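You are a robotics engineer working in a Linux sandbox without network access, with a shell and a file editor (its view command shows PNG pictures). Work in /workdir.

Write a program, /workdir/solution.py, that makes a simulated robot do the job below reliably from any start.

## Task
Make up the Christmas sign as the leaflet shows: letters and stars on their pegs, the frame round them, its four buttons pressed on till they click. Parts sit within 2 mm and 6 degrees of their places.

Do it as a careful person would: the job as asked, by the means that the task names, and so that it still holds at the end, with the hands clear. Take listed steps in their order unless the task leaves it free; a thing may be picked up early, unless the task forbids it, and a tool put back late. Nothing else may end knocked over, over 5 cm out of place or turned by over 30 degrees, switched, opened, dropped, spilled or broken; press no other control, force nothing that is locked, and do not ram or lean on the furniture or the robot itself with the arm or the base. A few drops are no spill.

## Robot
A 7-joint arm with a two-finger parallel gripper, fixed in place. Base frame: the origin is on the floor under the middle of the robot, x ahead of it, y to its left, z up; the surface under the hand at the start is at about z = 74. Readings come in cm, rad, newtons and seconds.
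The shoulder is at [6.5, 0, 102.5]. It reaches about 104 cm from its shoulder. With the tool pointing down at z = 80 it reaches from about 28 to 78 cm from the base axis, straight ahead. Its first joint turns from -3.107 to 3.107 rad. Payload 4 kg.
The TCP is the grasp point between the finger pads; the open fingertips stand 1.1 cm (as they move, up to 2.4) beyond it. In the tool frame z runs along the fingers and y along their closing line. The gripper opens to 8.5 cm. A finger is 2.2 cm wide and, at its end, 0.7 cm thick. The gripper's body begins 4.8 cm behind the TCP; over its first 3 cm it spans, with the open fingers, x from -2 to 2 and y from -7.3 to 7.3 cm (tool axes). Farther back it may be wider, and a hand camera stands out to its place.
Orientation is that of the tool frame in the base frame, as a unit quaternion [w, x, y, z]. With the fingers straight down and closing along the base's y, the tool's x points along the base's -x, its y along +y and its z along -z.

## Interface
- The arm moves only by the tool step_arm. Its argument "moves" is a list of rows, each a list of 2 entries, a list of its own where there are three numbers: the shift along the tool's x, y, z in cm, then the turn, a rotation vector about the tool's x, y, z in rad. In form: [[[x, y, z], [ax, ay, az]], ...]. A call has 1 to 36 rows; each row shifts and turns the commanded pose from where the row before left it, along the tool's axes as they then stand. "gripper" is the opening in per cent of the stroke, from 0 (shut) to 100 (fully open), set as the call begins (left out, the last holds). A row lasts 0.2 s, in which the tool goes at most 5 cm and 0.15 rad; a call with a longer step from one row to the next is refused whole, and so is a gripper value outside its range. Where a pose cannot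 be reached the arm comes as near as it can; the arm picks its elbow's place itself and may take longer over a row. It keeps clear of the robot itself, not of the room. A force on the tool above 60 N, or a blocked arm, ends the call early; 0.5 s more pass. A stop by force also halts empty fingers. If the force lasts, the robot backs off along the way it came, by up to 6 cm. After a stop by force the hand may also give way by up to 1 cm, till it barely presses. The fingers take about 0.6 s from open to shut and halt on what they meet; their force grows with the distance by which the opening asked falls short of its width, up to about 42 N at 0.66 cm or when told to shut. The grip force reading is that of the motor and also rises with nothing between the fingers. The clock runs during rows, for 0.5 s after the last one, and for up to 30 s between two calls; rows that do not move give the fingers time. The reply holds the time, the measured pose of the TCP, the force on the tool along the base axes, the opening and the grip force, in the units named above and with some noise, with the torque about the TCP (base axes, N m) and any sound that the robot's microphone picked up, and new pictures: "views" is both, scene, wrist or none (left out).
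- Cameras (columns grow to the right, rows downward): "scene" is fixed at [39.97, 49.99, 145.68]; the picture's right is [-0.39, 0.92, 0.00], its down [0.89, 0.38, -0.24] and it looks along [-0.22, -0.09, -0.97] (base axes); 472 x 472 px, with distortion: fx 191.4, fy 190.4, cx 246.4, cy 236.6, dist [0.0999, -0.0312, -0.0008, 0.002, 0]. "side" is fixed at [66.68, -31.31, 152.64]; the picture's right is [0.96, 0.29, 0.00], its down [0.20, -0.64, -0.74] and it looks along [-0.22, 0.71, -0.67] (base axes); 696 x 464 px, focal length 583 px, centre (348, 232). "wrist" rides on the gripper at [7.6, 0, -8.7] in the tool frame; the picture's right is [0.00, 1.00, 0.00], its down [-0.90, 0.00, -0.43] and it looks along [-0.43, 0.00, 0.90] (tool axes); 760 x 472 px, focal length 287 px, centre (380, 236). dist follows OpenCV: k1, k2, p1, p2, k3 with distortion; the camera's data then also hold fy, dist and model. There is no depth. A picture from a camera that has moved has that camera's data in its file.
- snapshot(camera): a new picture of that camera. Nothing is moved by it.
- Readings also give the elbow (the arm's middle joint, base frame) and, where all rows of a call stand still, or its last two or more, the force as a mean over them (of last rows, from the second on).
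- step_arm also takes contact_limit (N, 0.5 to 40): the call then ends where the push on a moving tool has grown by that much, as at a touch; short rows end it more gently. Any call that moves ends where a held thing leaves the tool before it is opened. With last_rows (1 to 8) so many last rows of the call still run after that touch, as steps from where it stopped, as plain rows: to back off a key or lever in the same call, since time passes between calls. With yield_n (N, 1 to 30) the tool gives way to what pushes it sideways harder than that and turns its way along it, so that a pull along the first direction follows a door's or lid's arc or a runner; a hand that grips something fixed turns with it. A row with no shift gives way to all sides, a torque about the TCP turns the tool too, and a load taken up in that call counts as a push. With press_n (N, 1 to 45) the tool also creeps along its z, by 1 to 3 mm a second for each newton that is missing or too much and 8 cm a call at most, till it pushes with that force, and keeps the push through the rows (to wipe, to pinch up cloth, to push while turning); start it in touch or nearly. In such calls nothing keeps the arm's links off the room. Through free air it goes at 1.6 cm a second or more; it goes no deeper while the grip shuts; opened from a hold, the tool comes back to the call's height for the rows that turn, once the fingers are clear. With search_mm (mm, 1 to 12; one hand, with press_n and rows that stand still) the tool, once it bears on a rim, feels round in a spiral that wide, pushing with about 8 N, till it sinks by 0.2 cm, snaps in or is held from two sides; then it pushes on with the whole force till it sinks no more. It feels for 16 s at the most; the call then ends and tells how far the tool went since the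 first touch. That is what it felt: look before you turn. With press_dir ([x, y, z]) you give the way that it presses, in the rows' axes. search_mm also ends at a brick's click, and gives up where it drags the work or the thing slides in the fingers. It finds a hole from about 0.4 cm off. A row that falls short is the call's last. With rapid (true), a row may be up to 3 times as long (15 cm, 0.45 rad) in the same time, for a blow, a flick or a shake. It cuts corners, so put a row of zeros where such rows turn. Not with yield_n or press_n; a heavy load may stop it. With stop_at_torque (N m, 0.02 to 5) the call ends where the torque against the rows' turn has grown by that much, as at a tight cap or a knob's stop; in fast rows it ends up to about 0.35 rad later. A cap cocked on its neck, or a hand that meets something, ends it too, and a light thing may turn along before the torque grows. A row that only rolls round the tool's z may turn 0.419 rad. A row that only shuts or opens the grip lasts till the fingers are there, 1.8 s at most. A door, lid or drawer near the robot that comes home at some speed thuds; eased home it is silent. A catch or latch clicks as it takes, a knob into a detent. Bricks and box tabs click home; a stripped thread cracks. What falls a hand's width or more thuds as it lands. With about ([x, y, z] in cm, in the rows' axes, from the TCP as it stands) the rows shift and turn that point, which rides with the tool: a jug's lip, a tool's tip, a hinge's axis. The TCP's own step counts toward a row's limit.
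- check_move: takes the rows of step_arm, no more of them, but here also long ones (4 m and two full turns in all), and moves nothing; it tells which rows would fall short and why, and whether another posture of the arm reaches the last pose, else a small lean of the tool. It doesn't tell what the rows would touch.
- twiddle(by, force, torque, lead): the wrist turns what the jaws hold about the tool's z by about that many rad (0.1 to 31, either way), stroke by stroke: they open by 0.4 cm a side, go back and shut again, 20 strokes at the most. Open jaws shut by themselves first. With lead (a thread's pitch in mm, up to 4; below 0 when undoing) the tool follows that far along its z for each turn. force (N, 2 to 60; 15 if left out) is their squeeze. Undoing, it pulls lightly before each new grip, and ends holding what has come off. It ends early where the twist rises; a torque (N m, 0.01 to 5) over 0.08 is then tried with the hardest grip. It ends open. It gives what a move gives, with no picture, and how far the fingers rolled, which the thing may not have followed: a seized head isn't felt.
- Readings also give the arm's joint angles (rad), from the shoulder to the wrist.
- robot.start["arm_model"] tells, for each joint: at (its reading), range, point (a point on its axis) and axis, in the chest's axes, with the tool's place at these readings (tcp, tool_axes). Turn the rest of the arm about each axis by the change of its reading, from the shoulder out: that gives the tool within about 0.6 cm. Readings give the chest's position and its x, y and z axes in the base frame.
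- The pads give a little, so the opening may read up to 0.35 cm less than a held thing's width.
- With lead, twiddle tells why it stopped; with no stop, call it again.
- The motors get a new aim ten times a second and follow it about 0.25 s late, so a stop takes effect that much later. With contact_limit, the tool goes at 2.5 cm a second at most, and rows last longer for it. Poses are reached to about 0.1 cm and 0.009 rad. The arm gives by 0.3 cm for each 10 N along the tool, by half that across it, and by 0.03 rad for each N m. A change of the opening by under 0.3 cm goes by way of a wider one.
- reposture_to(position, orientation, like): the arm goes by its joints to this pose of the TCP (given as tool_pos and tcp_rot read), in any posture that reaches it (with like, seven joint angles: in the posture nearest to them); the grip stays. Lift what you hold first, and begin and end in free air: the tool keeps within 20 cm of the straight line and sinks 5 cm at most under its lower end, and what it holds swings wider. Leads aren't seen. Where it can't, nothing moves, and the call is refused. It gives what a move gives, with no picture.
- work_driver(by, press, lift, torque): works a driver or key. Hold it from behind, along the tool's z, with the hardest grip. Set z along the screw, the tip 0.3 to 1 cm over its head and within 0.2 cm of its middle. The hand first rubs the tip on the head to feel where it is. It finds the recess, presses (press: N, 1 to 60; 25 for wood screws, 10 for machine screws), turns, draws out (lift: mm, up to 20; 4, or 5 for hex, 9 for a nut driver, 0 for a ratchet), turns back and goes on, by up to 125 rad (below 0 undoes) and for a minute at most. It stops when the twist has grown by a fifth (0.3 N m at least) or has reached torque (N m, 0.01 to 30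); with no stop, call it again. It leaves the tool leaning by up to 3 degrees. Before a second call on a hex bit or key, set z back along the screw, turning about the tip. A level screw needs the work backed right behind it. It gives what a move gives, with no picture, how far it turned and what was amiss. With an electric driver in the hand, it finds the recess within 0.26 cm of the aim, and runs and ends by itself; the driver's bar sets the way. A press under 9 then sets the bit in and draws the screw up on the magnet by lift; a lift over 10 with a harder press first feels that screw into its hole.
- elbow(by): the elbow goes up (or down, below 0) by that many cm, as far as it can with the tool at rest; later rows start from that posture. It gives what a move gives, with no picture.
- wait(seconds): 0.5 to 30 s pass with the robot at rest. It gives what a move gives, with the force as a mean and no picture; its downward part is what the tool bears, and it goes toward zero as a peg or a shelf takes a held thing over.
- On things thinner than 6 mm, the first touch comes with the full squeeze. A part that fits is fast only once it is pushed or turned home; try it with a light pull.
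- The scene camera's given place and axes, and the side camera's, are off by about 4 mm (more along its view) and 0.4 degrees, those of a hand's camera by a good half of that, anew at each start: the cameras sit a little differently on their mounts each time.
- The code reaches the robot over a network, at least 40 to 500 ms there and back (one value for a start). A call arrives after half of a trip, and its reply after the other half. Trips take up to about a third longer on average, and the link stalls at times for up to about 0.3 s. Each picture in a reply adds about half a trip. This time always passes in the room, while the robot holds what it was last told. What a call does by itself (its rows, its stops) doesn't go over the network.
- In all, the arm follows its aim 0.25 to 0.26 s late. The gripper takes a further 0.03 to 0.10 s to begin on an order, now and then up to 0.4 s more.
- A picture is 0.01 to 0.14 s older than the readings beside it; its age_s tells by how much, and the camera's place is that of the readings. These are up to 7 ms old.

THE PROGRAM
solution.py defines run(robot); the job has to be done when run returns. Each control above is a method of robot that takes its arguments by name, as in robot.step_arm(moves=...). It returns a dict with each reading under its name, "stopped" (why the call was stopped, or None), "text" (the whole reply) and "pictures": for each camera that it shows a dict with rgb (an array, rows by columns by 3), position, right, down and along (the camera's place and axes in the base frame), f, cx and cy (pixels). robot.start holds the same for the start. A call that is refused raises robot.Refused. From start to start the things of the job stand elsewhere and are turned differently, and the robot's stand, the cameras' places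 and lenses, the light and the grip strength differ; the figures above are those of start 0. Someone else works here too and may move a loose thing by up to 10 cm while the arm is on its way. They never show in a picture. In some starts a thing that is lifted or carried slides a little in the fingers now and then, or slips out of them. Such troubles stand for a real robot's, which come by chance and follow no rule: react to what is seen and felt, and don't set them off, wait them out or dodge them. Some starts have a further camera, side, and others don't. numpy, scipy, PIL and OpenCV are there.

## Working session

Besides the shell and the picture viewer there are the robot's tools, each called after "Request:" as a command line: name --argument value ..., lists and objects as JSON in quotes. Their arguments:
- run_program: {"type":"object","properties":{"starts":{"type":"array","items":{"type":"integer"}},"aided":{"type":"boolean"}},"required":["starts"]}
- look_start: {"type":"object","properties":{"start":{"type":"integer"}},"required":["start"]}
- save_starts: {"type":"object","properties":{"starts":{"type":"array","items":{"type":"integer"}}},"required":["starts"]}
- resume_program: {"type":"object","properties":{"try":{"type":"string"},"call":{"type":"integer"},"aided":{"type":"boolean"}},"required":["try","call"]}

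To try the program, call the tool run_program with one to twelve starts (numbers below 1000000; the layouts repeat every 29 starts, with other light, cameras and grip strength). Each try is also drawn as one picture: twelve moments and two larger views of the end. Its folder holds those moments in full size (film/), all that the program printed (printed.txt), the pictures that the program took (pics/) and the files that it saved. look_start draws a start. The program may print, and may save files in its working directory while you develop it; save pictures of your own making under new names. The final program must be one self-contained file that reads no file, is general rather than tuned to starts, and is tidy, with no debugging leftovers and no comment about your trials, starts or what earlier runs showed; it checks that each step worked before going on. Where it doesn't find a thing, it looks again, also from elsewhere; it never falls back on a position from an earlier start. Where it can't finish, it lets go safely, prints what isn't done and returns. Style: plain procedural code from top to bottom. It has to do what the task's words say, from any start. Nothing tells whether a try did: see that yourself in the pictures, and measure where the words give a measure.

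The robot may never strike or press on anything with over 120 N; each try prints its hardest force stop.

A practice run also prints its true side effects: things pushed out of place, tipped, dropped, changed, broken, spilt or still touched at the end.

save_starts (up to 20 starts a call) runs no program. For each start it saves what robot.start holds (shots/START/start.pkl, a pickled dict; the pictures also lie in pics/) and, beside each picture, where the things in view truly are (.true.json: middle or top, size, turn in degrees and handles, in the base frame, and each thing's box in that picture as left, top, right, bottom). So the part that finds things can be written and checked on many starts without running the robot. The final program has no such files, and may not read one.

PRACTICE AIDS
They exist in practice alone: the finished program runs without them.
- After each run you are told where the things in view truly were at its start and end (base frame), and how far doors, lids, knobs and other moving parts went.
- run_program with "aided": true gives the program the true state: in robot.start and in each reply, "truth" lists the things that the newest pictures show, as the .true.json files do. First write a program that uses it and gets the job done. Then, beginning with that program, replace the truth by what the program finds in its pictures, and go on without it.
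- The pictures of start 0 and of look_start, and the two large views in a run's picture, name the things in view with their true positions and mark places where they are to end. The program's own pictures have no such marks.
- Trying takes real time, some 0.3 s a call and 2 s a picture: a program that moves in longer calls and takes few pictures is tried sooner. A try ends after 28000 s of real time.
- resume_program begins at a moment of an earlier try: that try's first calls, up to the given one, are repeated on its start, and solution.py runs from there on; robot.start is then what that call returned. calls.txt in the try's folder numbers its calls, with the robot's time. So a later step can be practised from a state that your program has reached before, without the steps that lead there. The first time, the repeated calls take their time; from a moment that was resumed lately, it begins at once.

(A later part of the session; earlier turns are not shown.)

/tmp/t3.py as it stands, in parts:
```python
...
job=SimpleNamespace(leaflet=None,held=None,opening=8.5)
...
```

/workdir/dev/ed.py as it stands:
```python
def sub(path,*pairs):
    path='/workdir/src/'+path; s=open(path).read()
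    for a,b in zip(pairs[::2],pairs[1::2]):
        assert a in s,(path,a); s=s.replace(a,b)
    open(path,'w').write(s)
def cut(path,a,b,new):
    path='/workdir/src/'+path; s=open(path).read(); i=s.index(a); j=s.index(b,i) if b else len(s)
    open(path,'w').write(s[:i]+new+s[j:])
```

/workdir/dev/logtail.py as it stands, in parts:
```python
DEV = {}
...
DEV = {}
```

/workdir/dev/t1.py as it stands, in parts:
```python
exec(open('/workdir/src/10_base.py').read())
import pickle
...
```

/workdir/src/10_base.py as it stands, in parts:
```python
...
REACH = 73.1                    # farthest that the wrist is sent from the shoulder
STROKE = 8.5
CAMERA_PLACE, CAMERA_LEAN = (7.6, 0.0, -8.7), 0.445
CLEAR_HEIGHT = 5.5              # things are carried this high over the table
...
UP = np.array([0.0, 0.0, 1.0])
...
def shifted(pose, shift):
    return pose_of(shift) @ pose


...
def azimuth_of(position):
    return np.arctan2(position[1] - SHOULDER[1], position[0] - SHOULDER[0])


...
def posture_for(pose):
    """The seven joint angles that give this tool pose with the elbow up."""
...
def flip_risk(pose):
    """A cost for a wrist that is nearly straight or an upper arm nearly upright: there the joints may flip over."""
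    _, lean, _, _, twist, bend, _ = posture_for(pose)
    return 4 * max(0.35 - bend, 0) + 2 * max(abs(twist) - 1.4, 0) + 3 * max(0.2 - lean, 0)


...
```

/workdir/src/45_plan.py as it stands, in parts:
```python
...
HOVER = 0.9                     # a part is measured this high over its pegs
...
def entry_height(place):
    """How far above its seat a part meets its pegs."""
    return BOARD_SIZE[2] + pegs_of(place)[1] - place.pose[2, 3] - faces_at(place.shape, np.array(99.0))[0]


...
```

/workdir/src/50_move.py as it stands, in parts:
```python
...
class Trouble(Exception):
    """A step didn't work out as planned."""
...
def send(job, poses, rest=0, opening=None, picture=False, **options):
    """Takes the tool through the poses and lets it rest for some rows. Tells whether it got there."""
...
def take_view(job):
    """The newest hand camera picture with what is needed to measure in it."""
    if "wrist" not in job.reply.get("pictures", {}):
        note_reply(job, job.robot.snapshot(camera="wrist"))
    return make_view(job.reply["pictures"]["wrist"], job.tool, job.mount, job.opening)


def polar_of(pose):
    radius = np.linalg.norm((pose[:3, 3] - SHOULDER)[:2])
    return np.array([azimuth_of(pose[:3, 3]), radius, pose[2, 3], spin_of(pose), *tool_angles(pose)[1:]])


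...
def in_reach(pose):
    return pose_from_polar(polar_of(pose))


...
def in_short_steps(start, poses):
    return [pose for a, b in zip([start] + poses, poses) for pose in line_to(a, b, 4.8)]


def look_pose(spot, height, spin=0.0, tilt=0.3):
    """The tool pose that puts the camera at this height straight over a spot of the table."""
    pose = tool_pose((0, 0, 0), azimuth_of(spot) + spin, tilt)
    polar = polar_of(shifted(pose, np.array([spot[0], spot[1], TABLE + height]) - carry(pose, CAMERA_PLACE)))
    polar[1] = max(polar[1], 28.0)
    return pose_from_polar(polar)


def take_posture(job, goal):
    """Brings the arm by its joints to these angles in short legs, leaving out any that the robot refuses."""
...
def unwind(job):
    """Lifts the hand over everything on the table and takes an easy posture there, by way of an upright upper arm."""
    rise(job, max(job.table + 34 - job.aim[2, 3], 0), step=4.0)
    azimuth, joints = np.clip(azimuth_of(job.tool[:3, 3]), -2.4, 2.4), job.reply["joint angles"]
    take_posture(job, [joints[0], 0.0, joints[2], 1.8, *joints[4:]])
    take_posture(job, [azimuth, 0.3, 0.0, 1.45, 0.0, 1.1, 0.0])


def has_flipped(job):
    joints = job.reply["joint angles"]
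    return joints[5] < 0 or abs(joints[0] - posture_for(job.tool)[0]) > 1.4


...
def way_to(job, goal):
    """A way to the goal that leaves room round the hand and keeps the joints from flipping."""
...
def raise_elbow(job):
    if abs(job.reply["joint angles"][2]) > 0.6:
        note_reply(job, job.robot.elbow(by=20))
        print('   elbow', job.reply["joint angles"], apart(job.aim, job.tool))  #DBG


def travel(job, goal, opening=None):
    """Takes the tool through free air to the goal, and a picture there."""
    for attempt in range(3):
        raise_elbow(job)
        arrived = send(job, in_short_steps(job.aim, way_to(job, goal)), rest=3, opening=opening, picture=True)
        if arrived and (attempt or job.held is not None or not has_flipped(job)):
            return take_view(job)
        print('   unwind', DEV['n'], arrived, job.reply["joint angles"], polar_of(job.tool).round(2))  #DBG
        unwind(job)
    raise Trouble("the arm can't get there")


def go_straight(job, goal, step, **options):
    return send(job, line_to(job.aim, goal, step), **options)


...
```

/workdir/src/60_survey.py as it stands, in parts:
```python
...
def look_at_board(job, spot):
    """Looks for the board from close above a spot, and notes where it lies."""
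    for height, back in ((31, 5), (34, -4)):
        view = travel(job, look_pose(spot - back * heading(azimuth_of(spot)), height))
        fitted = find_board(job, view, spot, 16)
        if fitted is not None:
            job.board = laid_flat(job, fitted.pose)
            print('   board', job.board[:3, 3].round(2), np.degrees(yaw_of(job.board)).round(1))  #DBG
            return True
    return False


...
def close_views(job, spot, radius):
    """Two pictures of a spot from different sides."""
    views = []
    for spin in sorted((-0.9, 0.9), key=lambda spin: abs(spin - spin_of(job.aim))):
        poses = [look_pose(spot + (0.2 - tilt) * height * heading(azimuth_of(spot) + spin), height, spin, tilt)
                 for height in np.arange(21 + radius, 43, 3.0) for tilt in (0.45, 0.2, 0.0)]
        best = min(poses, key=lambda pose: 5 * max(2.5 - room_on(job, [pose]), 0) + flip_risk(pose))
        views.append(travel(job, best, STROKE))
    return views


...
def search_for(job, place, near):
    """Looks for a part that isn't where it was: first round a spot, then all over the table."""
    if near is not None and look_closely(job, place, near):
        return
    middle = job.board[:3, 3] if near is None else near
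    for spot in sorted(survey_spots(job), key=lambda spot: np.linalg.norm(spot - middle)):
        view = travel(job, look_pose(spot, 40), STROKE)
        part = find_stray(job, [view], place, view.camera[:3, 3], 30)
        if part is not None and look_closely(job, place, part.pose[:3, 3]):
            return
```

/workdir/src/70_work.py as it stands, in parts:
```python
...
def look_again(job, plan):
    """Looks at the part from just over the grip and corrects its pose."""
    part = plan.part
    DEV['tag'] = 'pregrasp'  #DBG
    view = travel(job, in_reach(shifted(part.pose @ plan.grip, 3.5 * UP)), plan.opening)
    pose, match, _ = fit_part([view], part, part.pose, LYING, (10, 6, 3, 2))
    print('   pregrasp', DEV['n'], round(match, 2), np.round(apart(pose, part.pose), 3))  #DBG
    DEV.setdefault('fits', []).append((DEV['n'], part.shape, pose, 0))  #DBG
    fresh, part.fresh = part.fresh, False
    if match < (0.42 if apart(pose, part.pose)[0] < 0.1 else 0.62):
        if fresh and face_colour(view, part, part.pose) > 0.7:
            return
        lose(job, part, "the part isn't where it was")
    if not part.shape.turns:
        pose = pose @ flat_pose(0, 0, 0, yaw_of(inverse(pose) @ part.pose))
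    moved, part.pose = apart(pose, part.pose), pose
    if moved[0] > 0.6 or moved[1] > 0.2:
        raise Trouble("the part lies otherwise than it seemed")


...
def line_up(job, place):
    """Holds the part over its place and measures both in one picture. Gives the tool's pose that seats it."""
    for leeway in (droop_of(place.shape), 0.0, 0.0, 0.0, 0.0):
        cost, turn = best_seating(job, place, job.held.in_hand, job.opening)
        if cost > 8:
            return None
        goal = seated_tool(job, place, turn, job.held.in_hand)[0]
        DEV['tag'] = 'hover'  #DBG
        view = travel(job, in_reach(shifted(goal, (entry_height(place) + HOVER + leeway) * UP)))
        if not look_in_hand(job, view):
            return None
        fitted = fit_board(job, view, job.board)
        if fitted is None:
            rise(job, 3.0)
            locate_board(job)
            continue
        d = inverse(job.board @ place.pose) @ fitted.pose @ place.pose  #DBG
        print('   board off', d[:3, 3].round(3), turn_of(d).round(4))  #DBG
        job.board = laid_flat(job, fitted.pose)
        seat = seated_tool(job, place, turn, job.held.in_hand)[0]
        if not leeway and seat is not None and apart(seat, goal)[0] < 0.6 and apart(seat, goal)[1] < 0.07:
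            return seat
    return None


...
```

View /tmp/a.png

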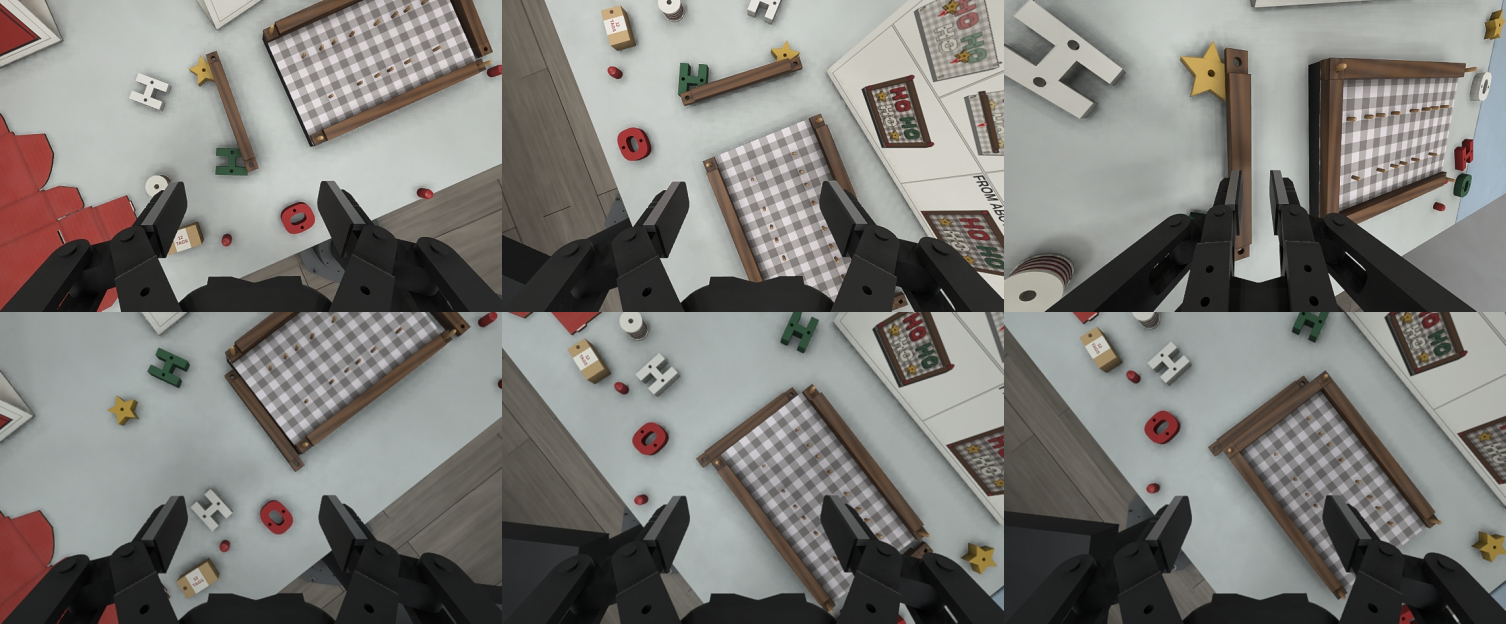

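```bash
cd /workdir/dev && cat > /tmp/e4.py <<'E'
from ed import *
sub('10_base.py','''    """A cost for a wrist that is nearly straight or an upper arm nearly upright: there the joints may flip over."""
    _, lean, _, _, twist, bend, _ = posture_for(pose)
    return 4 * max(0.35 - bend, 0) + 2 * max(abs(twist) - 1.4, 0) + 3 * max(0.2 - lean, 0)
''','''    """A cost for a nearly straight wrist, an upright upper arm or a folded elbow: there the joints may flip over."""
    _, lean, _, fold, twist, bend, _ = posture_for(pose)
    return 4 * max(0.35 - bend, 0) + 2 * max(abs(twist) - 1.4, 0) + 3 * max(0.2 - lean, 0) + 3 * max(fold - 2.1, 0)
''')
sub('50_move.py','''    azimuth, joints = np.clip(azimuth_of(job.tool[:3, 3]), -2.4, 2.4), job.reply["joint angles"]
    take_posture(job, [joints[0], 0.0, joints[2], 1.8, *joints[4:]])
''','''    azimuth, joints = np.clip(azimuth_of(job.tool[:3, 3]), *FREE_SECTOR), job.reply["joint angles"]
    take_posture(job, [min(joints[0], joints[2] + FREE_SECTOR[1]), 0.0, joints[2], 1.8, *joints[4:]])
''')
sub('10_base.py','STROKE = 8.5\n','FREE_SECTOR = (-2.4, 1.0)       # directions in which the raised arm is well clear of the robot\'s mast\nSTROKE = 8.5\n')
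cut('50_move.py','def travel(job, goal, opening=None):','def go_straight(','''def head_for(job, goal, opening):
    """Takes the tool through free air to the goal, unwinding the arm if need be. Tells whether it got there."""
    for attempt in range(3):
        if attempt:
            print('   unwind', DEV['n'], arrived, job.reply["joint angles"], polar_of(job.tool).round(2))  #DBG
            unwind(job)
        raise_elbow(job)
        arrived = send(job, in_short_steps(job.aim, way_to(job, goal)), rest=3, opening=opening, picture=True)
        if arrived and (attempt or job.held is not None or not has_flipped(job)):
            return True
    return False


def look_from(job, pose):
    """A picture from this pose, or from as near to it as the arm gets."""
    head_for(job, pose, STROKE if job.held is None else None)
    return take_view(job)


def travel(job, goal, opening=None):
    if not head_for(job, goal, opening):
        raise Trouble("the arm can't get there")


''')
sub('60_survey.py','travel(job, look_pose(spot, 40), STROKE)','look_from(job, look_pose(spot, 40))','travel(job, best, STROKE)','look_from(job, best)','view = travel(job, look_pose','view = look_from(job, look_pose')
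sub('70_work.py','''    view = travel(job, in_reach(shifted(part.pose @ plan.grip, 3.5 * UP)), plan.opening)
''','''    travel(job, in_reach(shifted(part.pose @ plan.grip, 3.5 * UP)), plan.opening)
    view = take_view(job)
''','''        view = travel(job, in_reach(shifted(goal, (entry_height(place) + HOVER + leeway) * UP)))
''','''        travel(job, in_reach(shifted(goal, (entry_height(place) + HOVER + leeway) * UP)))
        view = take_view(job)
''')
E
PYTHONPATH=.:$PYTHONPATH python3 /tmp/e4.py; PYTHONPATH=.:$PYTHONPATH python3 /tmp/t3.py | tail -6; grep -n "travel(" ../src/*.py | cut -c1-120; cd ..; ./build.sh
```

```text
26 0.8 [30.8  0. ] 0.51 [-0.1  0.   0.   2.1  0.   1.   1.1] | 26 3 [24.  0.] 0.52 [-0.1  0.2  0.   2.2  0.   0.7  1.1] | 26 14 [35.  0.] 0.63 [-0.  -0.   0.   2.   0.   1.1  1.1] | 
30 0.8 [27.8  0. ] 0.31 [-0.1  0.1  0.   2.1  0.   0.9  1.1] | 30 3 [30.  0.] 0.29 [-0.1  0.1  0.   2.1  0.   1.   1.1] | 30 14 [35.  0.] 0.44 [-0.   0.1  0.   2.   0.   1.1  1.1] | 
35 0.8 [24.8  0. ] 0 [-0.1  0.3  0.   2.1  0.   0.8  1.1] | 35 3 [24.  0.] 0 [-0.1  0.3  0.   2.1  0.   0.8  1.1] | 35 14 [35.  0.] 0.11 [-0.   0.2  0.   1.8  0.   1.2  1.1] | 
40 0.8 [21.8  0. ] 0 [-0.1  0.4  0.   2.   0.   0.8  1.1] | 40 3 [24.  0.] 0 [-0.1  0.4  0.   1.9  0.   0.8  1.1] | 40 14 [35.  0.] 0 [-0.   0.3  0.   1.7  0.   1.2  1. ] | 
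45 0.8 [21.8  0.2] 0 [-0.2  0.5  0.   2.  -0.3  0.6  1.4] | 45 3 [24.   0.2] 0 [-0.2  0.4  0.   2.  -0.3  0.7  1.4] | 45 14 [35.   0.2] 0 [-0.2  0.3  0.   1.8 -0.2  1.   1.2] | 
50 0.8 [21.8  0.4] 0 [-0.4  0.5  0.   2.  -0.8  0.6  1.9] | 50 3 [24.   0.4] 0 [-0.4  0.5  0.   2.  -0.8  0.6  1.9] | 50 14 [35.   0.4] 0 [-0.5  0.3  0.   1.9 -0.5  0.9  1.6] | 
../src/50_move.py:220:def travel(job, goal, opening=None):
../src/70_work.py:17:    travel(job, in_reach(shifted(part.pose @ plan.grip, 3.5 * UP)), plan.opening)
../src/70_work.py:107:    travel(job, shifted(goal, 3.0 * UP))
../src/70_work.py:127:        travel(job, in_reach(shifted(goal, (entry_height(place) + HOVER + leeway) * UP)))
../src/70_work.py:255:    travel(job, shifted(goal, 2.5 * UP), 0.0)
1775 solution.py
```

```bash
cd /workdir && ls && wc -l src/*.py solution.py && cat build.sh && ls runs | tail -20
```

```text
build.sh
dev
pics
runs
shots
solution.py
src
start0
   169 src/10_base.py
   183 src/20_shapes.py
   225 src/30_see.py
   220 src/40_find.py
   155 src/45_plan.py
   256 src/50_move.py
   159 src/60_survey.py
   372 src/70_work.py
  1775 solution.py
  3514 total
#!/bin/bash
cd /workdir
if [ "$1" = final ]; then cat src/*.py | grep -v '#DBG' > solution.py; else cat src/*.py dev/logtail.py > solution.py; fi
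python3 -c "import ast;ast.parse(open('solution.py').read())"; wc -l solution.py
006_start5
007_start2
008_start0
008_start12
008_start15
008_start20
009_start1
009_start12
009_start13
009_start15
009_start24
009_start3
009_start5
009_start7
010_start12
010_start3
010_start5
010_start7
011_start3
012_start7
```

```bash
cd /workdir && cat src/10_base.py src/20_shapes.py
```

```text
"""Makes up the HO HO HO sign: letters, stars, frame strips and corner buttons, in the leaflet's order.

Everything is found with the hand camera. Lengths are in cm, angles in rad, poses are 4 x 4 matrices.
A part's own frame has its origin in the middle of its underside.
"""
from contextlib import suppress
from itertools import product
from types import SimpleNamespace

import cv2
import numpy as np
from scipy.ndimage import gaussian_filter1d, maximum_filter
from scipy.optimize import least_squares
from scipy.spatial.transform import Rotation

# ---------------------------------------------------------------- the robot and the kit

TABLE = 74.0                    # the table's height, refined when the camera is calibrated
SHOULDER = np.array([6.0, 0.0, 102.5])
UPPER_ARM, FOREARM, HAND = 42.1, 31.4, 30.95
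REACH = 73.1                    # farthest that the wrist is sent from the shoulder
FREE_SECTOR = (-2.4, 1.0)       # directions in which the raised arm is well clear of the robot's mast
STROKE = 8.5
CAMERA_PLACE, CAMERA_LEAN = (7.6, 0.0, -8.7), 0.445
CLEAR_HEIGHT = 5.5              # things are carried this high over the table

BOARD_SIZE = (28.0, 19.0, 1.8)
CHECK = 1.25                    # side of a gingham square
THICK = 1.2                     # of letters, stars and strips
PEG_HEIGHT, POST_HEIGHT = 1.0, 2.1
LEAFLET_SIZE, LEAFLET_LEAN = (42.6, 30.2), 0.52
UP = np.array([0.0, 0.0, 1.0])


# ---------------------------------------------------------------- poses

def pose_of(position=(0, 0, 0), turn=(0, 0, 0)):
    pose = np.eye(4)
    pose[:3, :3] = Rotation.from_rotvec(turn).as_matrix()
    pose[:3, 3] = position
    return pose


def flat_pose(x, y, z, yaw):
    return pose_of((x, y, z), (0, 0, yaw))


def inverse(pose):
    return np.linalg.inv(pose)


def carry(pose, points):
    return np.asarray(points) @ pose[:3, :3].T + pose[:3, 3]


def shifted(pose, shift):
    return pose_of(shift) @ pose


def turn_of(pose):
    return Rotation.from_matrix(pose[:3, :3]).as_rotvec()


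def yaw_of(pose):
    return np.arctan2(pose[1, 0], pose[0, 0])


def slope_of(pose):
    return np.arccos(np.clip(pose[2, 2], -1, 1))


def apart(a, b):
    """The distance and the angle between two poses."""
    between = inverse(a) @ b
    return np.linalg.norm(between[:3, 3]), np.linalg.norm(turn_of(between))


def wrap(angle):
    return (angle + np.pi) % (2 * np.pi) - np.pi


def unit(vectors):
    return vectors / np.maximum(np.linalg.norm(vectors, axis=-1, keepdims=True), 1e-9)


def heading(angle):
    return np.array([np.cos(angle), np.sin(angle), 0.0])


def azimuth_of(position):
    return np.arctan2(position[1] - SHOULDER[1], position[0] - SHOULDER[0])


def tool_pose(position, yaw, tilt=0.0, roll=0.0):
    """The tool pointing down with its camera towards yaw; tilt swings the fingers to that side."""
    pose = pose_of(position)
    pose[:3, :3] = Rotation.from_euler("ZYX", [yaw, -tilt, np.pi + roll]).as_matrix()
    return pose


def tool_angles(pose):
    yaw, tilt, roll = Rotation.from_matrix(pose[:3, :3]).as_euler("ZYX")
    return yaw, -tilt, wrap(roll - np.pi)


def nominal_mount():
    """The hand camera in the tool's frame; its axes are the picture's right, down and along."""
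    mount = pose_of(CAMERA_PLACE)
    c, s = np.cos(CAMERA_LEAN), np.sin(CAMERA_LEAN)
    mount[:3, :3] = np.array([[0, 1, 0], [-c, 0, -s], [-s, 0, c]]).T
    return mount


def finger_tip(opening):
    """How far the fingertips stand beyond the TCP."""
    return 2.41 - 5.7 + np.sqrt(5.7 ** 2 - (opening / 2 - 0.65) ** 2)


def wrist_of(pose):
    return pose[:3, 3] - HAND * pose[:3, 2]


def tool_at(joints):
    """The tool's pose at these seven joint angles."""
    pose = pose_of(SHOULDER, joints[0] * UP)
    for bend, length, twist in zip(joints[1::2], (UPPER_ARM, FOREARM, HAND), joints[2::2]):
        pose = pose @ pose_of(turn=(0, bend, 0)) @ pose_of(length * UP, -twist * UP)
    return pose @ pose_of(turn=np.pi * UP)


def posture_for(pose):
    """The seven joint angles that give this tool pose with the elbow up."""
    wrist = wrist_of(pose)
    span = np.clip(np.linalg.norm(wrist - SHOULDER), 20, REACH)
    azimuth = azimuth_of(wrist)
    rise = np.arcsin(unit(wrist - SHOULDER)[2])
    lift = np.arccos((UPPER_ARM ** 2 + span ** 2 - FOREARM ** 2) / (2 * UPPER_ARM * span))
    elbow = np.arccos((span ** 2 - UPPER_ARM ** 2 - FOREARM ** 2) / (2 * UPPER_ARM * FOREARM))
    pitch = rise + lift - elbow
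    forearm = np.cos(pitch) * heading(azimuth) + np.sin(pitch) * UP
    across = heading(azimuth + np.pi / 2)
    x, z = pose[:3, 0], pose[:3, 2]
    hinge = unit(np.cross(forearm, z))
    twist = np.arctan2(-forearm @ np.cross(across, hinge), across @ hinge)
    bend = np.arccos(np.clip(forearm @ z, -1, 1))
    spin = np.arctan2(x @ hinge, x @ np.cross(z, hinge))
    return [azimuth, np.pi / 2 - rise - lift, 0.0, elbow, twist, bend, spin]


def spin_of(pose):
    """How far the hand is turned from having its camera on the far side."""
    return wrap(tool_angles(pose)[0] - azimuth_of(pose[:3, 3]))


def reachable(pose):
    return (30 < np.linalg.norm(wrist_of(pose) - SHOULDER) <= REACH + 0.01 and posture_for(pose)[5] < 1.98
            and abs(spin_of(pose)) < 2.4)


def flip_risk(pose):
    """A cost for a nearly straight wrist, an upright upper arm or a folded elbow: there the joints may flip over."""
    _, lean, _, fold, twist, bend, _ = posture_for(pose)
    return 4 * max(0.35 - bend, 0) + 2 * max(abs(twist) - 1.4, 0) + 3 * max(0.2 - lean, 0) + 3 * max(fold - 2.1, 0)


def strain(pose):
    return 0.12 * spin_of(pose) ** 2 + flip_risk(pose)


# ---------------------------------------------------------------- the shapes of the kit

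GRID = 0.04                     # cell of the distance tables


def oval(half_x, half_y, power=2.0, centre=(0.0, 0.0), count=48):
    angles = np.linspace(0, 2 * np.pi, count, endpoint=False)
    c, s = np.cos(angles), np.sin(angles)
    radii = (np.abs(c / half_x) ** power + np.abs(s / half_y) ** power) ** (-1 / power)
    return np.c_[radii * c, radii * s] + centre


def oblong(half_x, half_y):
    return np.array([(-half_x, -half_y), (half_x, -half_y), (half_x, half_y), (-half_x, half_y)])


def along_polygon(corners, spacing):
    """Points along a closed polygon, and the normals on its right-hand side."""
    points, normals = [], []
    for a, b in zip(corners, np.roll(corners, -1, axis=0)):
        count = max(1, round(np.linalg.norm(b - a) / spacing))
        points += [a + (b - a) * (k + 0.5) / count for k in range(count)]
        normals += [unit(np.array([b[1] - a[1], a[0] - b[0]]))] * count
    return np.array(points), np.array(normals)


def make_shape(outer, openings=(), holes=(), hole_radius=0.27, height=THICK, turns=2, tab=None):
    """A flat part: its edges as points with outward normals, and a table of distances from it.

    tab is where a strip's half-thick ends begin, and their lower and upper face.
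    """
    rims = [oval(hole_radius, hole_radius, centre=hole, count=12)[::-1] for hole in holes]
    pieces = [along_polygon(ring, 0.2) for ring in [outer, *(o[::-1] for o in openings), *rims]]
    edge, normal = (np.concatenate(column) for column in zip(*pieces))
    half = np.abs(outer).max(axis=0) + 2.0
    solid = np.zeros(np.round(2 * half[::-1] / GRID).astype(int), np.uint8)
    cv2.fillPoly(solid, [np.round((ring + half) / GRID).astype(np.int32) for ring in [outer, *openings]], 1)
    distance = GRID * (cv2.distanceTransform(1 - solid, cv2.DIST_L2, 5) - cv2.distanceTransform(solid, cv2.DIST_L2, 5))
    shape = SimpleNamespace(edge=edge, normal=np.c_[normal, np.zeros(len(normal))], half=half, distance=distance,
                            rim=np.arange(len(edge)) >= len(edge) - 12 * len(holes), height=height, turns=turns,
                            tab=tab or (np.inf, 0.0, height), radius=np.linalg.norm(outer, axis=1).max(),
                            holes=np.array(holes, float).reshape(-1, 2), profile=None, righting=None)
    inner = (edge - 0.4 * normal)[~shape.rim]
    inner = inner[outline_distance(shape, inner) < -0.28][::3]
    for hole in holes:
        inner = inner[np.linalg.norm(inner - hole, axis=1) > hole_radius + 0.15]
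    shape.face = np.c_[inner, faces_at(shape, inner[:, 0])[1]]
    shape.hull = np.concatenate([np.c_[edge, z] for z in faces_at(shape, edge[:, 0])])
    return shape


def faces_at(shape, x):
    """The heights of the lower and the upper face at these x."""
    on_tab = np.abs(x) > shape.tab[0]
    return np.where(on_tab, shape.tab[1], 0.0), np.where(on_tab, shape.tab[2], shape.height)


def outline_distance(shape, points):
    """How far points lie outside the part's outline, seen from above (below zero inside)."""
    inside = np.clip(points[..., :2], -shape.half + GRID, shape.half - 2 * GRID)
    cells = np.round((inside + shape.half) / GRID).astype(int)
    return shape.distance[cells[..., 1], cells[..., 0]] + np.linalg.norm(points[..., :2] - inside, axis=-1)


def solid_distance(shape, points):
    low, high = faces_at(shape, points[..., 0])
    return np.maximum(outline_distance(shape, points), np.maximum(points[..., 2] - high, low - points[..., 2]))


def make_shapes():
    h_half = np.array([(0.8, -0.55), (0.8, -2.5), (2.1, -2.5), (2.1, 2.5), (0.8, 2.5), (0.8, 0.55)])
    star = np.array([(2.4 if k % 2 == 0 else 1.2) * heading(np.pi / 2 + k * np.pi / 5)[:2] for k in range(10)])
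    pair = [(-1.45, 0.0), (1.45, 0.0)]
    shapes = {
        "H": make_shape(np.r_[h_half, -h_half], holes=pair),
        "O": make_shape(oval(2.1, 2.5, 3.0), [oval(0.8, 1.28, 3.0, count=28)], pair),
        "star": make_shape(star, holes=[(0.0, 0.0)], turns=5),
        "long strip": make_shape(oblong(14.0, 0.9), (), [(-13.1, 0), (13.1, 0)], 0.36, tab=(12.2, 0.0, 0.6)),
        "short strip": make_shape(oblong(9.5, 0.9), (), [(-8.6, 0), (8.6, 0)], 0.36, tab=(7.7, 0.6, 1.2)),
        "button": make_shape(oval(0.8, 0.8, count=24), height=1.5, turns=0),
        "board": make_shape(oblong(BOARD_SIZE[0] / 2, BOARD_SIZE[1] / 2), height=BOARD_SIZE[2]),
    }
    profile = [(0.72, 0.0), (0.8, 0.1), (0.8, 1.0), (0.62, 1.35), (0.3, 1.47)]
    shapes["button"].profile = np.concatenate([np.c_[oval(r, r, count=36), np.full(36, z)] for r, z in profile])
    return shapes


SHAPES = make_shapes()


def tipped_shapes(kind):
    """The shapes that a part has when it has tipped over, each with the turn that sets it up again."""
    upright, shapes = SHAPES[kind], []
    if kind.endswith("strip"):
        (start, low, high), end = upright.tab, upright.holes[1, 0] + 0.9
        corners = [(start, 0.0), (start, low), (end, low), (end, high), (start, high), (start, THICK)]
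        right = np.array(list(dict.fromkeys(corners))) - (0, THICK / 2)
        shapes.append(make_shape(np.r_[right, right[::-1] * (-1, 1)], height=1.8, turns=1))
        shapes[0].righting = pose_of(turn=(0.8, 0, 0))
    if kind == "button":
        on_side = pose_of((-0.75, 0, 0.8), (0, np.pi / 2, 0))
        on_head = pose_of((0, 0, 1.47), (0, np.pi, 0))
        for outline, height, lie in ((oblong(0.75, 0.8), 1.6, on_side), (oval(0.8, 0.8, count=24), 1.5, on_head)):
            shape = make_shape(outline, height=height, turns=1)
            shape.profile = shape.hull = carry(lie, upright.profile)
            shape.righting = pose_of(turn=(0, -1.2, 0))
            shapes.append(shape)
    return shapes


TIPPED = {kind: tipped_shapes(kind) for kind in SHAPES}


def board_places():
    """The leaflet's steps: for each, the kind and colour of its parts and their places on the board."""
    def place(kind, colour, x, y, yaw=0.0, z=0.0):
        return SimpleNamespace(kind=kind, colour=colour, shape=SHAPES[kind], filled=False,
                               pose=flat_pose(x, y, BOARD_SIZE[2] + z, yaw))
    words = [("red", -6.0, 3.6), ("green", 6.0, 3.6), ("white", 0.0, -3.6)]
    steps = [[place("H", colour, x - 2.5, y), place("O", colour, x + 2.5, y)] for colour, x, y in words]
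    steps.append([place("star", "yellow", x, -3.6) for x in (-8.7, 8.7)])
    steps.append([place("long strip", "brown", 0.0, y) for y in (8.6, -8.6)])
    steps.append([place("short strip", "brown", x, 0.0, np.pi / 2) for x in (-13.1, 13.1)])
    steps.append([place("button", "red", x, y, z=THICK) for y in (8.6, -8.6) for x in (-13.1, 13.1)])
    return steps


def pegs_of(place):
    """The feet of the pegs or posts that a place has, on the board, and their height."""
    holes = place.shape.holes if len(place.shape.holes) else np.zeros((1, 2))
    feet = carry(place.pose, np.c_[holes, np.zeros(len(holes))])
    feet[:, 2] = BOARD_SIZE[2]
    return feet, PEG_HEIGHT if place.kind in ("H", "O", "star") else POST_HEIGHT


def gingham_edges():
    """Points on the lines of the gingham, with normals from the light side to the dark."""
    left, top, level = -BOARD_SIZE[0] / 2, BOARD_SIZE[1] / 2, BOARD_SIZE[2]
    points, normals = [], []
    for column, row in product(range(22), range(15)):
        points.append((left + CHECK * (column + 1), top - CHECK * (row + 0.5), level))
        normals.append(((-1) ** column, 0, 0))
        if row < 14:
            points.append((left + CHECK * (column + 0.5), top - CHECK * (row + 1), level))
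            normals.append((0, -(-1) ** row, 0))
    normals = np.array(normals, float)
    return np.array(points), np.cross(UP, normals), normals


def leaflet_edges():
    """Points round the leaflet's two pictures of the finished sign, with normals towards their insides."""
    prints = [[(-14.0, 8.55), (-4.7, 6.65), (-6.35, 1.2), (-15.8, 3.15)],
              [(5.1, 8.0), (15.35, 8.0), (15.35, 1.1), (5.1, 1.1)]]
    points, normals = (np.concatenate(c) for c in zip(*(along_polygon(np.array(p), 1.2) for p in prints)))
    sheet = np.array([[1, 0, 0], [0, np.sin(LEAFLET_LEAN), np.cos(LEAFLET_LEAN)]])
    return points @ sheet, (normals[:, ::-1] * (-1, 1)) @ sheet, normals @ sheet


GINGHAM, LEAFLET = gingham_edges(), leaflet_edges()


def finger_points(opening):
    """Points on the pads and fingers, in the tool's frame."""
    gap, tip = opening / 2, finger_tip(opening)
    points = [(x, gap + y, tip - back) for x in np.linspace(-1.1, 1.1, 7) for y in (0.0, 0.4, 0.75)
              for back in (0.0, 0.6, 1.3, 2.5)]
    points += [(x, gap + y, tip - back) for x in np.linspace(-0.7, 0.7, 5)
               for y, back in ((1.0, 0.5), (1.2, 0.9), (1.3, 1.5), (1.3, 2.5))]
    return np.concatenate([np.array(points) * (1, side, 1) for side in (1, -1)])


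def body_points(opening):
    """Points on the rest of the hand, the cameras and the wrist, in the tool's frame."""
    gap, tip = opening / 2, finger_tip(opening)
    points = [(x, gap + y, tip - back) for x in (-1.5, 1.5) for y, back in ((1.4, 3.2), (3.3, 4.1))]
    points += [(x, min(7.3, gap + 5.0), z) for x in (-2.0, 2.0) for z in (-6.0, -9.0)]
    points += [(x, 2.2, z) for x in (5.5, 10.0) for z in (-7.8, -12.5)]
    points += [(9.0, 4.6, z) for z in (-15.0, -22.0)]
    points += [(4.7 * np.cos(a), 4.7 * np.sin(a), z) for a in np.linspace(0, np.pi, 5)
               for z in (-7.5, -13.0, -19.0, -25.0, -33.0)]
    return np.concatenate([np.array(points) * (1, side, 1) for side in (1, -1)])
```

```bash
cd /workdir && cat src/30_see.py
```

```text
# ---------------------------------------------------------------- measuring in a picture

def ramp(values, low, high):
    return np.clip((values - low) / (high - low), 0, 1).astype(np.float32)


def colour_maps(rgb):
    """For each colour of the kit, a picture that is about 1 on it and 0 elsewhere; white is brightness."""
    r, g, b = cv2.split(cv2.GaussianBlur(rgb, (0, 0), 0.5))
    value = (r + g + b) / 3
    redness, yellowness, warmth = (r - g) / (r + g + 20), (g - b) / (g + b + 20), (r - b) / (r + b + 20)
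    return {
        "red": ramp(redness, 0.16, 0.36),
        "green": ramp((g - np.maximum(r, b)) / (2 * g + 20), 0.01, 0.10) * ramp(-redness, 0.03, 0.10),
        "yellow": ramp(yellowness, 0.12, 0.22) * ramp(redness, -0.03, 0.02),
        "brown": (ramp(warmth, 0.04, 0.17) * ramp(-redness, -0.32, -0.22) * ramp(-yellowness, -0.26, -0.19)
                  * ramp(-value / np.percentile(value, 85), -0.9, -0.7)),
        "white": np.log(value + 10) / 0.2,
        "warmth": warmth,
        "plain": ramp(-np.abs(warmth) - np.abs(redness), -0.28, -0.2),
    }


def make_view(picture, tool, mount, opening):
    rgb = picture["rgb"].astype(np.float32)
    view = SimpleNamespace(rgb=rgb, maps=colour_maps(rgb), tool=tool, camera=tool @ mount, focal=picture["f"],
                           centre=np.array([picture["cx"], picture["cy"]]) - 0.5)
    view.in_picture = np.zeros(rgb.shape[:2], np.uint8)
    view.in_picture[3:-3, 3:-3] = 1
    cover(view, view.in_picture, carry(tool, list(product((-3.0, 2.8), (-3.2, 3.2), (-5.8, -8.0)))))
    view.clear = view.in_picture.copy()
    gap, tip = opening / 2, finger_tip(opening)
    pad = [(x, gap + y, tip - back) for x in (-1.13, 1.13) for y, back in ((0, 0.05), (0.8, 0.05), (0, 4.0), (1.3, 4.0))]
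    links = [(x, y, z) for x in (-1.5, 1.6) for y, z in
             ((gap, tip - 3.8), (gap + 2.9, tip - 5.2), (gap / 4 + 0.3, -7.0), (min(7.3, gap + 4.6), -8.0))]
    for piece, side in product((pad, links), (1, -1)):
        cover(view, view.clear, carry(tool, np.array(piece) * (1, side, 1)))
    return view


def masked(view, mask):
    """The same view with only what the mask leaves of it."""
    return SimpleNamespace(**{**vars(view), "clear": mask})


def project(view, points):
    local = (np.asarray(points) - view.camera[:3, 3]) @ view.camera[:3, :3]
    return view.centre + view.focal * local[..., :2] / np.maximum(local[..., 2:], 0.5)


def pick(image, pixels):
    """The picture's values at these pixels; zero beyond its border."""
    flat = pixels.reshape(-1, 2).astype(np.float32)
    rows = np.concatenate([flat, np.zeros((1024 - len(flat) % 1024, 2), np.float32)]).reshape(-1, 1024, 2)
    values = cv2.remap(image, rows, None, cv2.INTER_LINEAR)
    return values.reshape(-1, *image.shape[2:])[:len(flat)].reshape(pixels.shape[:-1] + image.shape[2:])


def cover(view, mask, points):
    """Strikes out of the mask what a convex body with these points hides."""
    hull = cv2.convexHull(np.clip(project(view, points), -5000, 5000).round().astype(np.int32))
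    cv2.fillConvexPoly(mask, hull, 0)
    cv2.polylines(mask, [hull], True, 0, 5)


def seen_edges(shape, colour, eye):
    """The edges by which a part shows from a point of its frame: points, tangents, normals, hole rims."""
    if shape.profile is not None:
        rays = shape.profile - eye
        sight = unit(rays.mean(axis=0))
        across = unit(np.cross(sight, (0.3, 0.7, 0.1)))
        flat = rays @ np.array([across, np.cross(sight, across)]).T / (rays @ sight)[:, None]
        corners = shape.profile[cv2.convexHull(flat.astype(np.float32), returnPoints=False)[:, 0]]
        closed = np.r_[corners, corners[:1]]
        way = np.r_[0, np.cumsum(np.linalg.norm(np.cross(np.diff(closed, axis=0), sight), axis=1))]
        points = np.array([np.interp(np.linspace(0, way[-1], 40, endpoint=False), way, c) for c in closed.T]).T
        tangents = unit(np.roll(points, -1, axis=0) - np.roll(points, 1, axis=0))
        normals = unit(np.cross(tangents, sight))
        normals *= np.sign((normals * (points - points.mean(axis=0))).sum(axis=1))[:, None]
        return points, tangents, normals, np.zeros(len(points), bool)
    low, high = faces_at(shape, shape.edge[:, 0])
    side_shows = ((eye[:2] - shape.edge) * shape.normal[:, :2]).sum(axis=1) > 0
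    by_top = shape.rim | (colour == "white")
    points = np.c_[shape.edge, np.where(side_shows & ~by_top, low, high)]
    beside = points + 0.15 * shape.normal
    levels = np.linspace(0.05, shape.height - 0.05, 5)[:, None, None]
    rays = eye + (beside - eye) * (levels - eye[2]) / (beside[:, 2:] - eye[2])
    slant = np.linalg.norm(eye[:2] - shape.edge, axis=1) / abs(eye[2])
    keep = np.where(shape.rim, slant * (high - low) > 0.3, by_top | (solid_distance(shape, rays).min(axis=0) > 0))
    return points[keep], np.cross(UP, shape.normal[keep]), shape.normal[keep], shape.rim[keep]


def find_edges(view, pose, edges, colour, reach):
    """Looks across each model edge for the real one: where the colour ends, within reach pixels."""
    points, tangents, normals = edges[:3]
    rims = edges[3] if len(edges) > 3 else np.zeros(len(points), bool)
    pixels = project(view, carry(pose, points))
    along = unit(project(view, carry(pose, points + 0.01 * tangents)) - pixels)
    across = along[:, ::-1] * (1, -1)
    outward = project(view, carry(pose, points + 0.01 * normals)) - pixels
    across *= np.where((across * outward).sum(axis=1) < 0, -1, 1)[:, None]
    offsets = np.arange(-reach - 2.5, reach + 2.6, 0.5)
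    lines = pixels[:, None] + across[:, None] * offsets[:, None]
    lines = lines + along[:, None] * np.array([-0.8, 0.0, 0.8])[:, None, None, None]
    level = np.where(rims[:, None], pick(view.maps["white"], lines).mean(axis=0) / 2,
                     pick(view.maps[colour], lines).mean(axis=0))
    fall = -gaussian_filter1d(level, 2.0, axis=1, order=1) * 5
    sharp = np.linalg.norm(gaussian_filter1d(pick(view.rgb, lines).mean(axis=0), 1.3, axis=1, order=1), axis=2)
    rating = np.minimum(fall, 0.6) * (1 + 0.15 * np.minimum(fall, 2)) * (1 - 0.25 * (offsets / reach) ** 2)
    best = np.where(np.abs(offsets) <= reach, rating, -np.inf).argmax(axis=1)
    peak = np.where(np.abs(offsets - offsets[best, None]) <= 1.0, sharp, 0).argmax(axis=1)
    index = np.arange(len(points))
    before, middle, after = (sharp[index, peak + k] for k in (-1, 0, 1))
    offset = offsets[peak] + 0.5 * np.clip((before - after) / np.minimum(2 * (before - 2 * middle + after), -1e-6), -1, 1)
    visible = pick(view.clear, pixels) > 0
    found = visible & (fall[index, best] > 0.12)
    return SimpleNamespace(points=points, normals=normals, pixels=pixels + across * offset[:, None], across=across,
                           visible=visible, found=found, good=found & (np.abs(offset) < 1.0))


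def edge_gaps(view, pose, edges):
    """How many pixels the model's edges lie outside those that were found."""
    gaps = project(view, carry(pose, edges.points[edges.found])) - edges.pixels[edges.found]
    return (gaps * edges.across[edges.found]).sum(axis=1)


def tamed(gaps, scale):
    return np.sign(gaps) * np.sqrt(np.log1p((gaps / scale) ** 2))


def fit_edges(views, pose, edges_from, colour, freedom, reaches, pivot=None):
    """Moves a model onto its edges in the pictures. freedom is how far it may shift along and turn about
    the axes of pivot (or its own). Gives the pose and the edges that were found in each picture."""
    pivot = pose if pivot is None else pivot
    start, guess = inverse(pivot) @ pose, np.zeros(7)

    def moved(x):
        return pivot @ pose_of(x[:3] * freedom[:3], x[3:6] * freedom[3:]) @ start

    def misfit(x, sightings, reach):
        gaps = np.concatenate([edge_gaps(view, moved(x), edges) for view, edges in zip(views, sightings)])
        return np.r_[tamed(gaps - 0.03 * x[6], reach / 3), x]

    for reach in (*reaches, None):
        pose = moved(guess)
        sightings = [find_edges(view, pose, edges_from(carry(inverse(pose), view.camera[:3, 3])), colour, reach or 2)
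                     for view in views]
        if reach is None or sum(edges.found.sum() for edges in sightings) < 8:
            return pose, sightings
        guess = least_squares(misfit, guess, args=(sightings, reach), method="lm", xtol=1e-4, ftol=1e-4, max_nfev=120).x


def fit_part(views, part, pose, freedom, reaches=(5, 3, 2), pivot=None):
    """The part's pose near a first guess, how well it matches there (0 to 1) and the share of it in sight."""
    pose, sightings = fit_edges(views, pose, lambda eye: seen_edges(part.shape, part.colour, eye), part.colour,
                                freedom, reaches, pivot)
    matches = [match_in(view, part, pose, edges) for view, edges in zip(views, sightings) if edges.visible.sum() >= 12]
    if not matches:
        return pose, 0.0, 0.0
    return pose, np.mean(matches), np.concatenate([edges.visible for edges in sightings]).mean()


def match_in(view, part, pose, edges):
    """The share of the part's edges that a picture bears out; a side that is missing or a wrong colour spoil it."""
    sides = np.round(np.arctan2(edges.normals[:, 1], edges.normals[:, 0]) / (np.pi / 2)).astype(int) % 4
    worst = min((edges.good[edges.visible & (sides == k)].mean() for k in range(4)
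                 if (edges.visible & (sides == k)).sum() > 4), default=0.0)
    return min(edges.good[edges.visible].mean(), worst + 0.35, face_colour(view, part, pose) + 0.2)


def face_colour(view, part, pose):
    """The share of the part's upper face that has its colour in the picture."""
    pixels = project(view, carry(pose, part.shape.face))
    pixels = pixels[pick(view.clear, pixels) > 0]
    if len(pixels) < 3:
        return 0.0
    level = pick(view.maps[part.colour], pixels)
    if part.colour != "white":
        return (level > 0.35).mean()
    even = (np.abs(level - np.median(level)) < 0.5) & (level > np.percentile(view.maps["white"][::8, ::8], 70) - 2.0)
    return (even & (pick(view.maps["plain"], pixels) > 0.5)).mean()


def best_guesses(view, edges, colour, poses, width, count):
    """Of many poses, those at which the colour changes most across the model's edges."""
    points, normals = edges[0], edges[2]
    keep = np.linspace(0, len(points) - 1, min(len(points), 70)).astype(int)
    pair = np.stack([points[keep] - width * normals[keep], points[keep] + width * normals[keep]])
    ratings = []
    for batch in np.array_split(poses, len(poses) // 3000 + 1):
        pixels = project(view, np.einsum("hij,spj->shpi", batch[:, :3, :3], pair) + batch[None, :, None, :3, 3])
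        inner, outer = pick(view.maps[colour], pixels)
        ratings.append((np.clip(inner - outer, -1, 1) * pick(view.clear, pixels).min(axis=0)).mean(axis=1))
    return poses[np.argsort(-np.concatenate(ratings))[:count]]


def from_above(view, image, centre, half, level, cell):
    """The picture laid flat on a level plane round a centre, where it's clear of the hand, and the cells' places."""
    steps = np.arange(-half, half, cell)
    places = np.stack([*np.meshgrid(centre[0] + steps, centre[1] + steps), np.full((len(steps),) * 2, level)], axis=-1)
    pixels = project(view, places)
    return pick(image, pixels), pick(view.clear, pixels).astype(np.float32), places


def local_contrast(level, clear, width):
    mean = cv2.GaussianBlur(level * clear, (0, 0), width) / (cv2.GaussianBlur(clear, (0, 0), width) + 1e-3)
    return np.tanh(2 * (level - mean))


def match_turned(image, places, cell, pattern, radius, yaws, least, count):
    """Slides a pattern over the flat picture at each yaw; gives the best peaks as poses."""
    steps = cell * np.arange(-int(radius / cell), int(radius / cell) + 1)
    grid = np.stack([*np.meshgrid(steps, steps), np.zeros((len(steps),) * 2)], axis=-1)
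    best, best_yaw = np.full(image.shape, -1.0), np.zeros(image.shape)
    for yaw in yaws:
        weights = pattern(carry(flat_pose(0, 0, 0, -yaw), grid))
        weights = np.where(weights > 0, weights / weights[weights > 0].sum(), -weights / weights[weights < 0].sum())
        rating = cv2.filter2D(image, -1, weights.astype(np.float32), borderType=cv2.BORDER_CONSTANT)
        best_yaw[rating > best] = yaw
        best = np.maximum(best, rating)
    peaks = np.argwhere((best == maximum_filter(best, int(2.0 / cell))) & (best > least))
    peaks = sorted(map(tuple, peaks), key=lambda peak: -best[peak])[:count]
    return [flat_pose(*places[peak], best_yaw[peak]) for peak in peaks]
```

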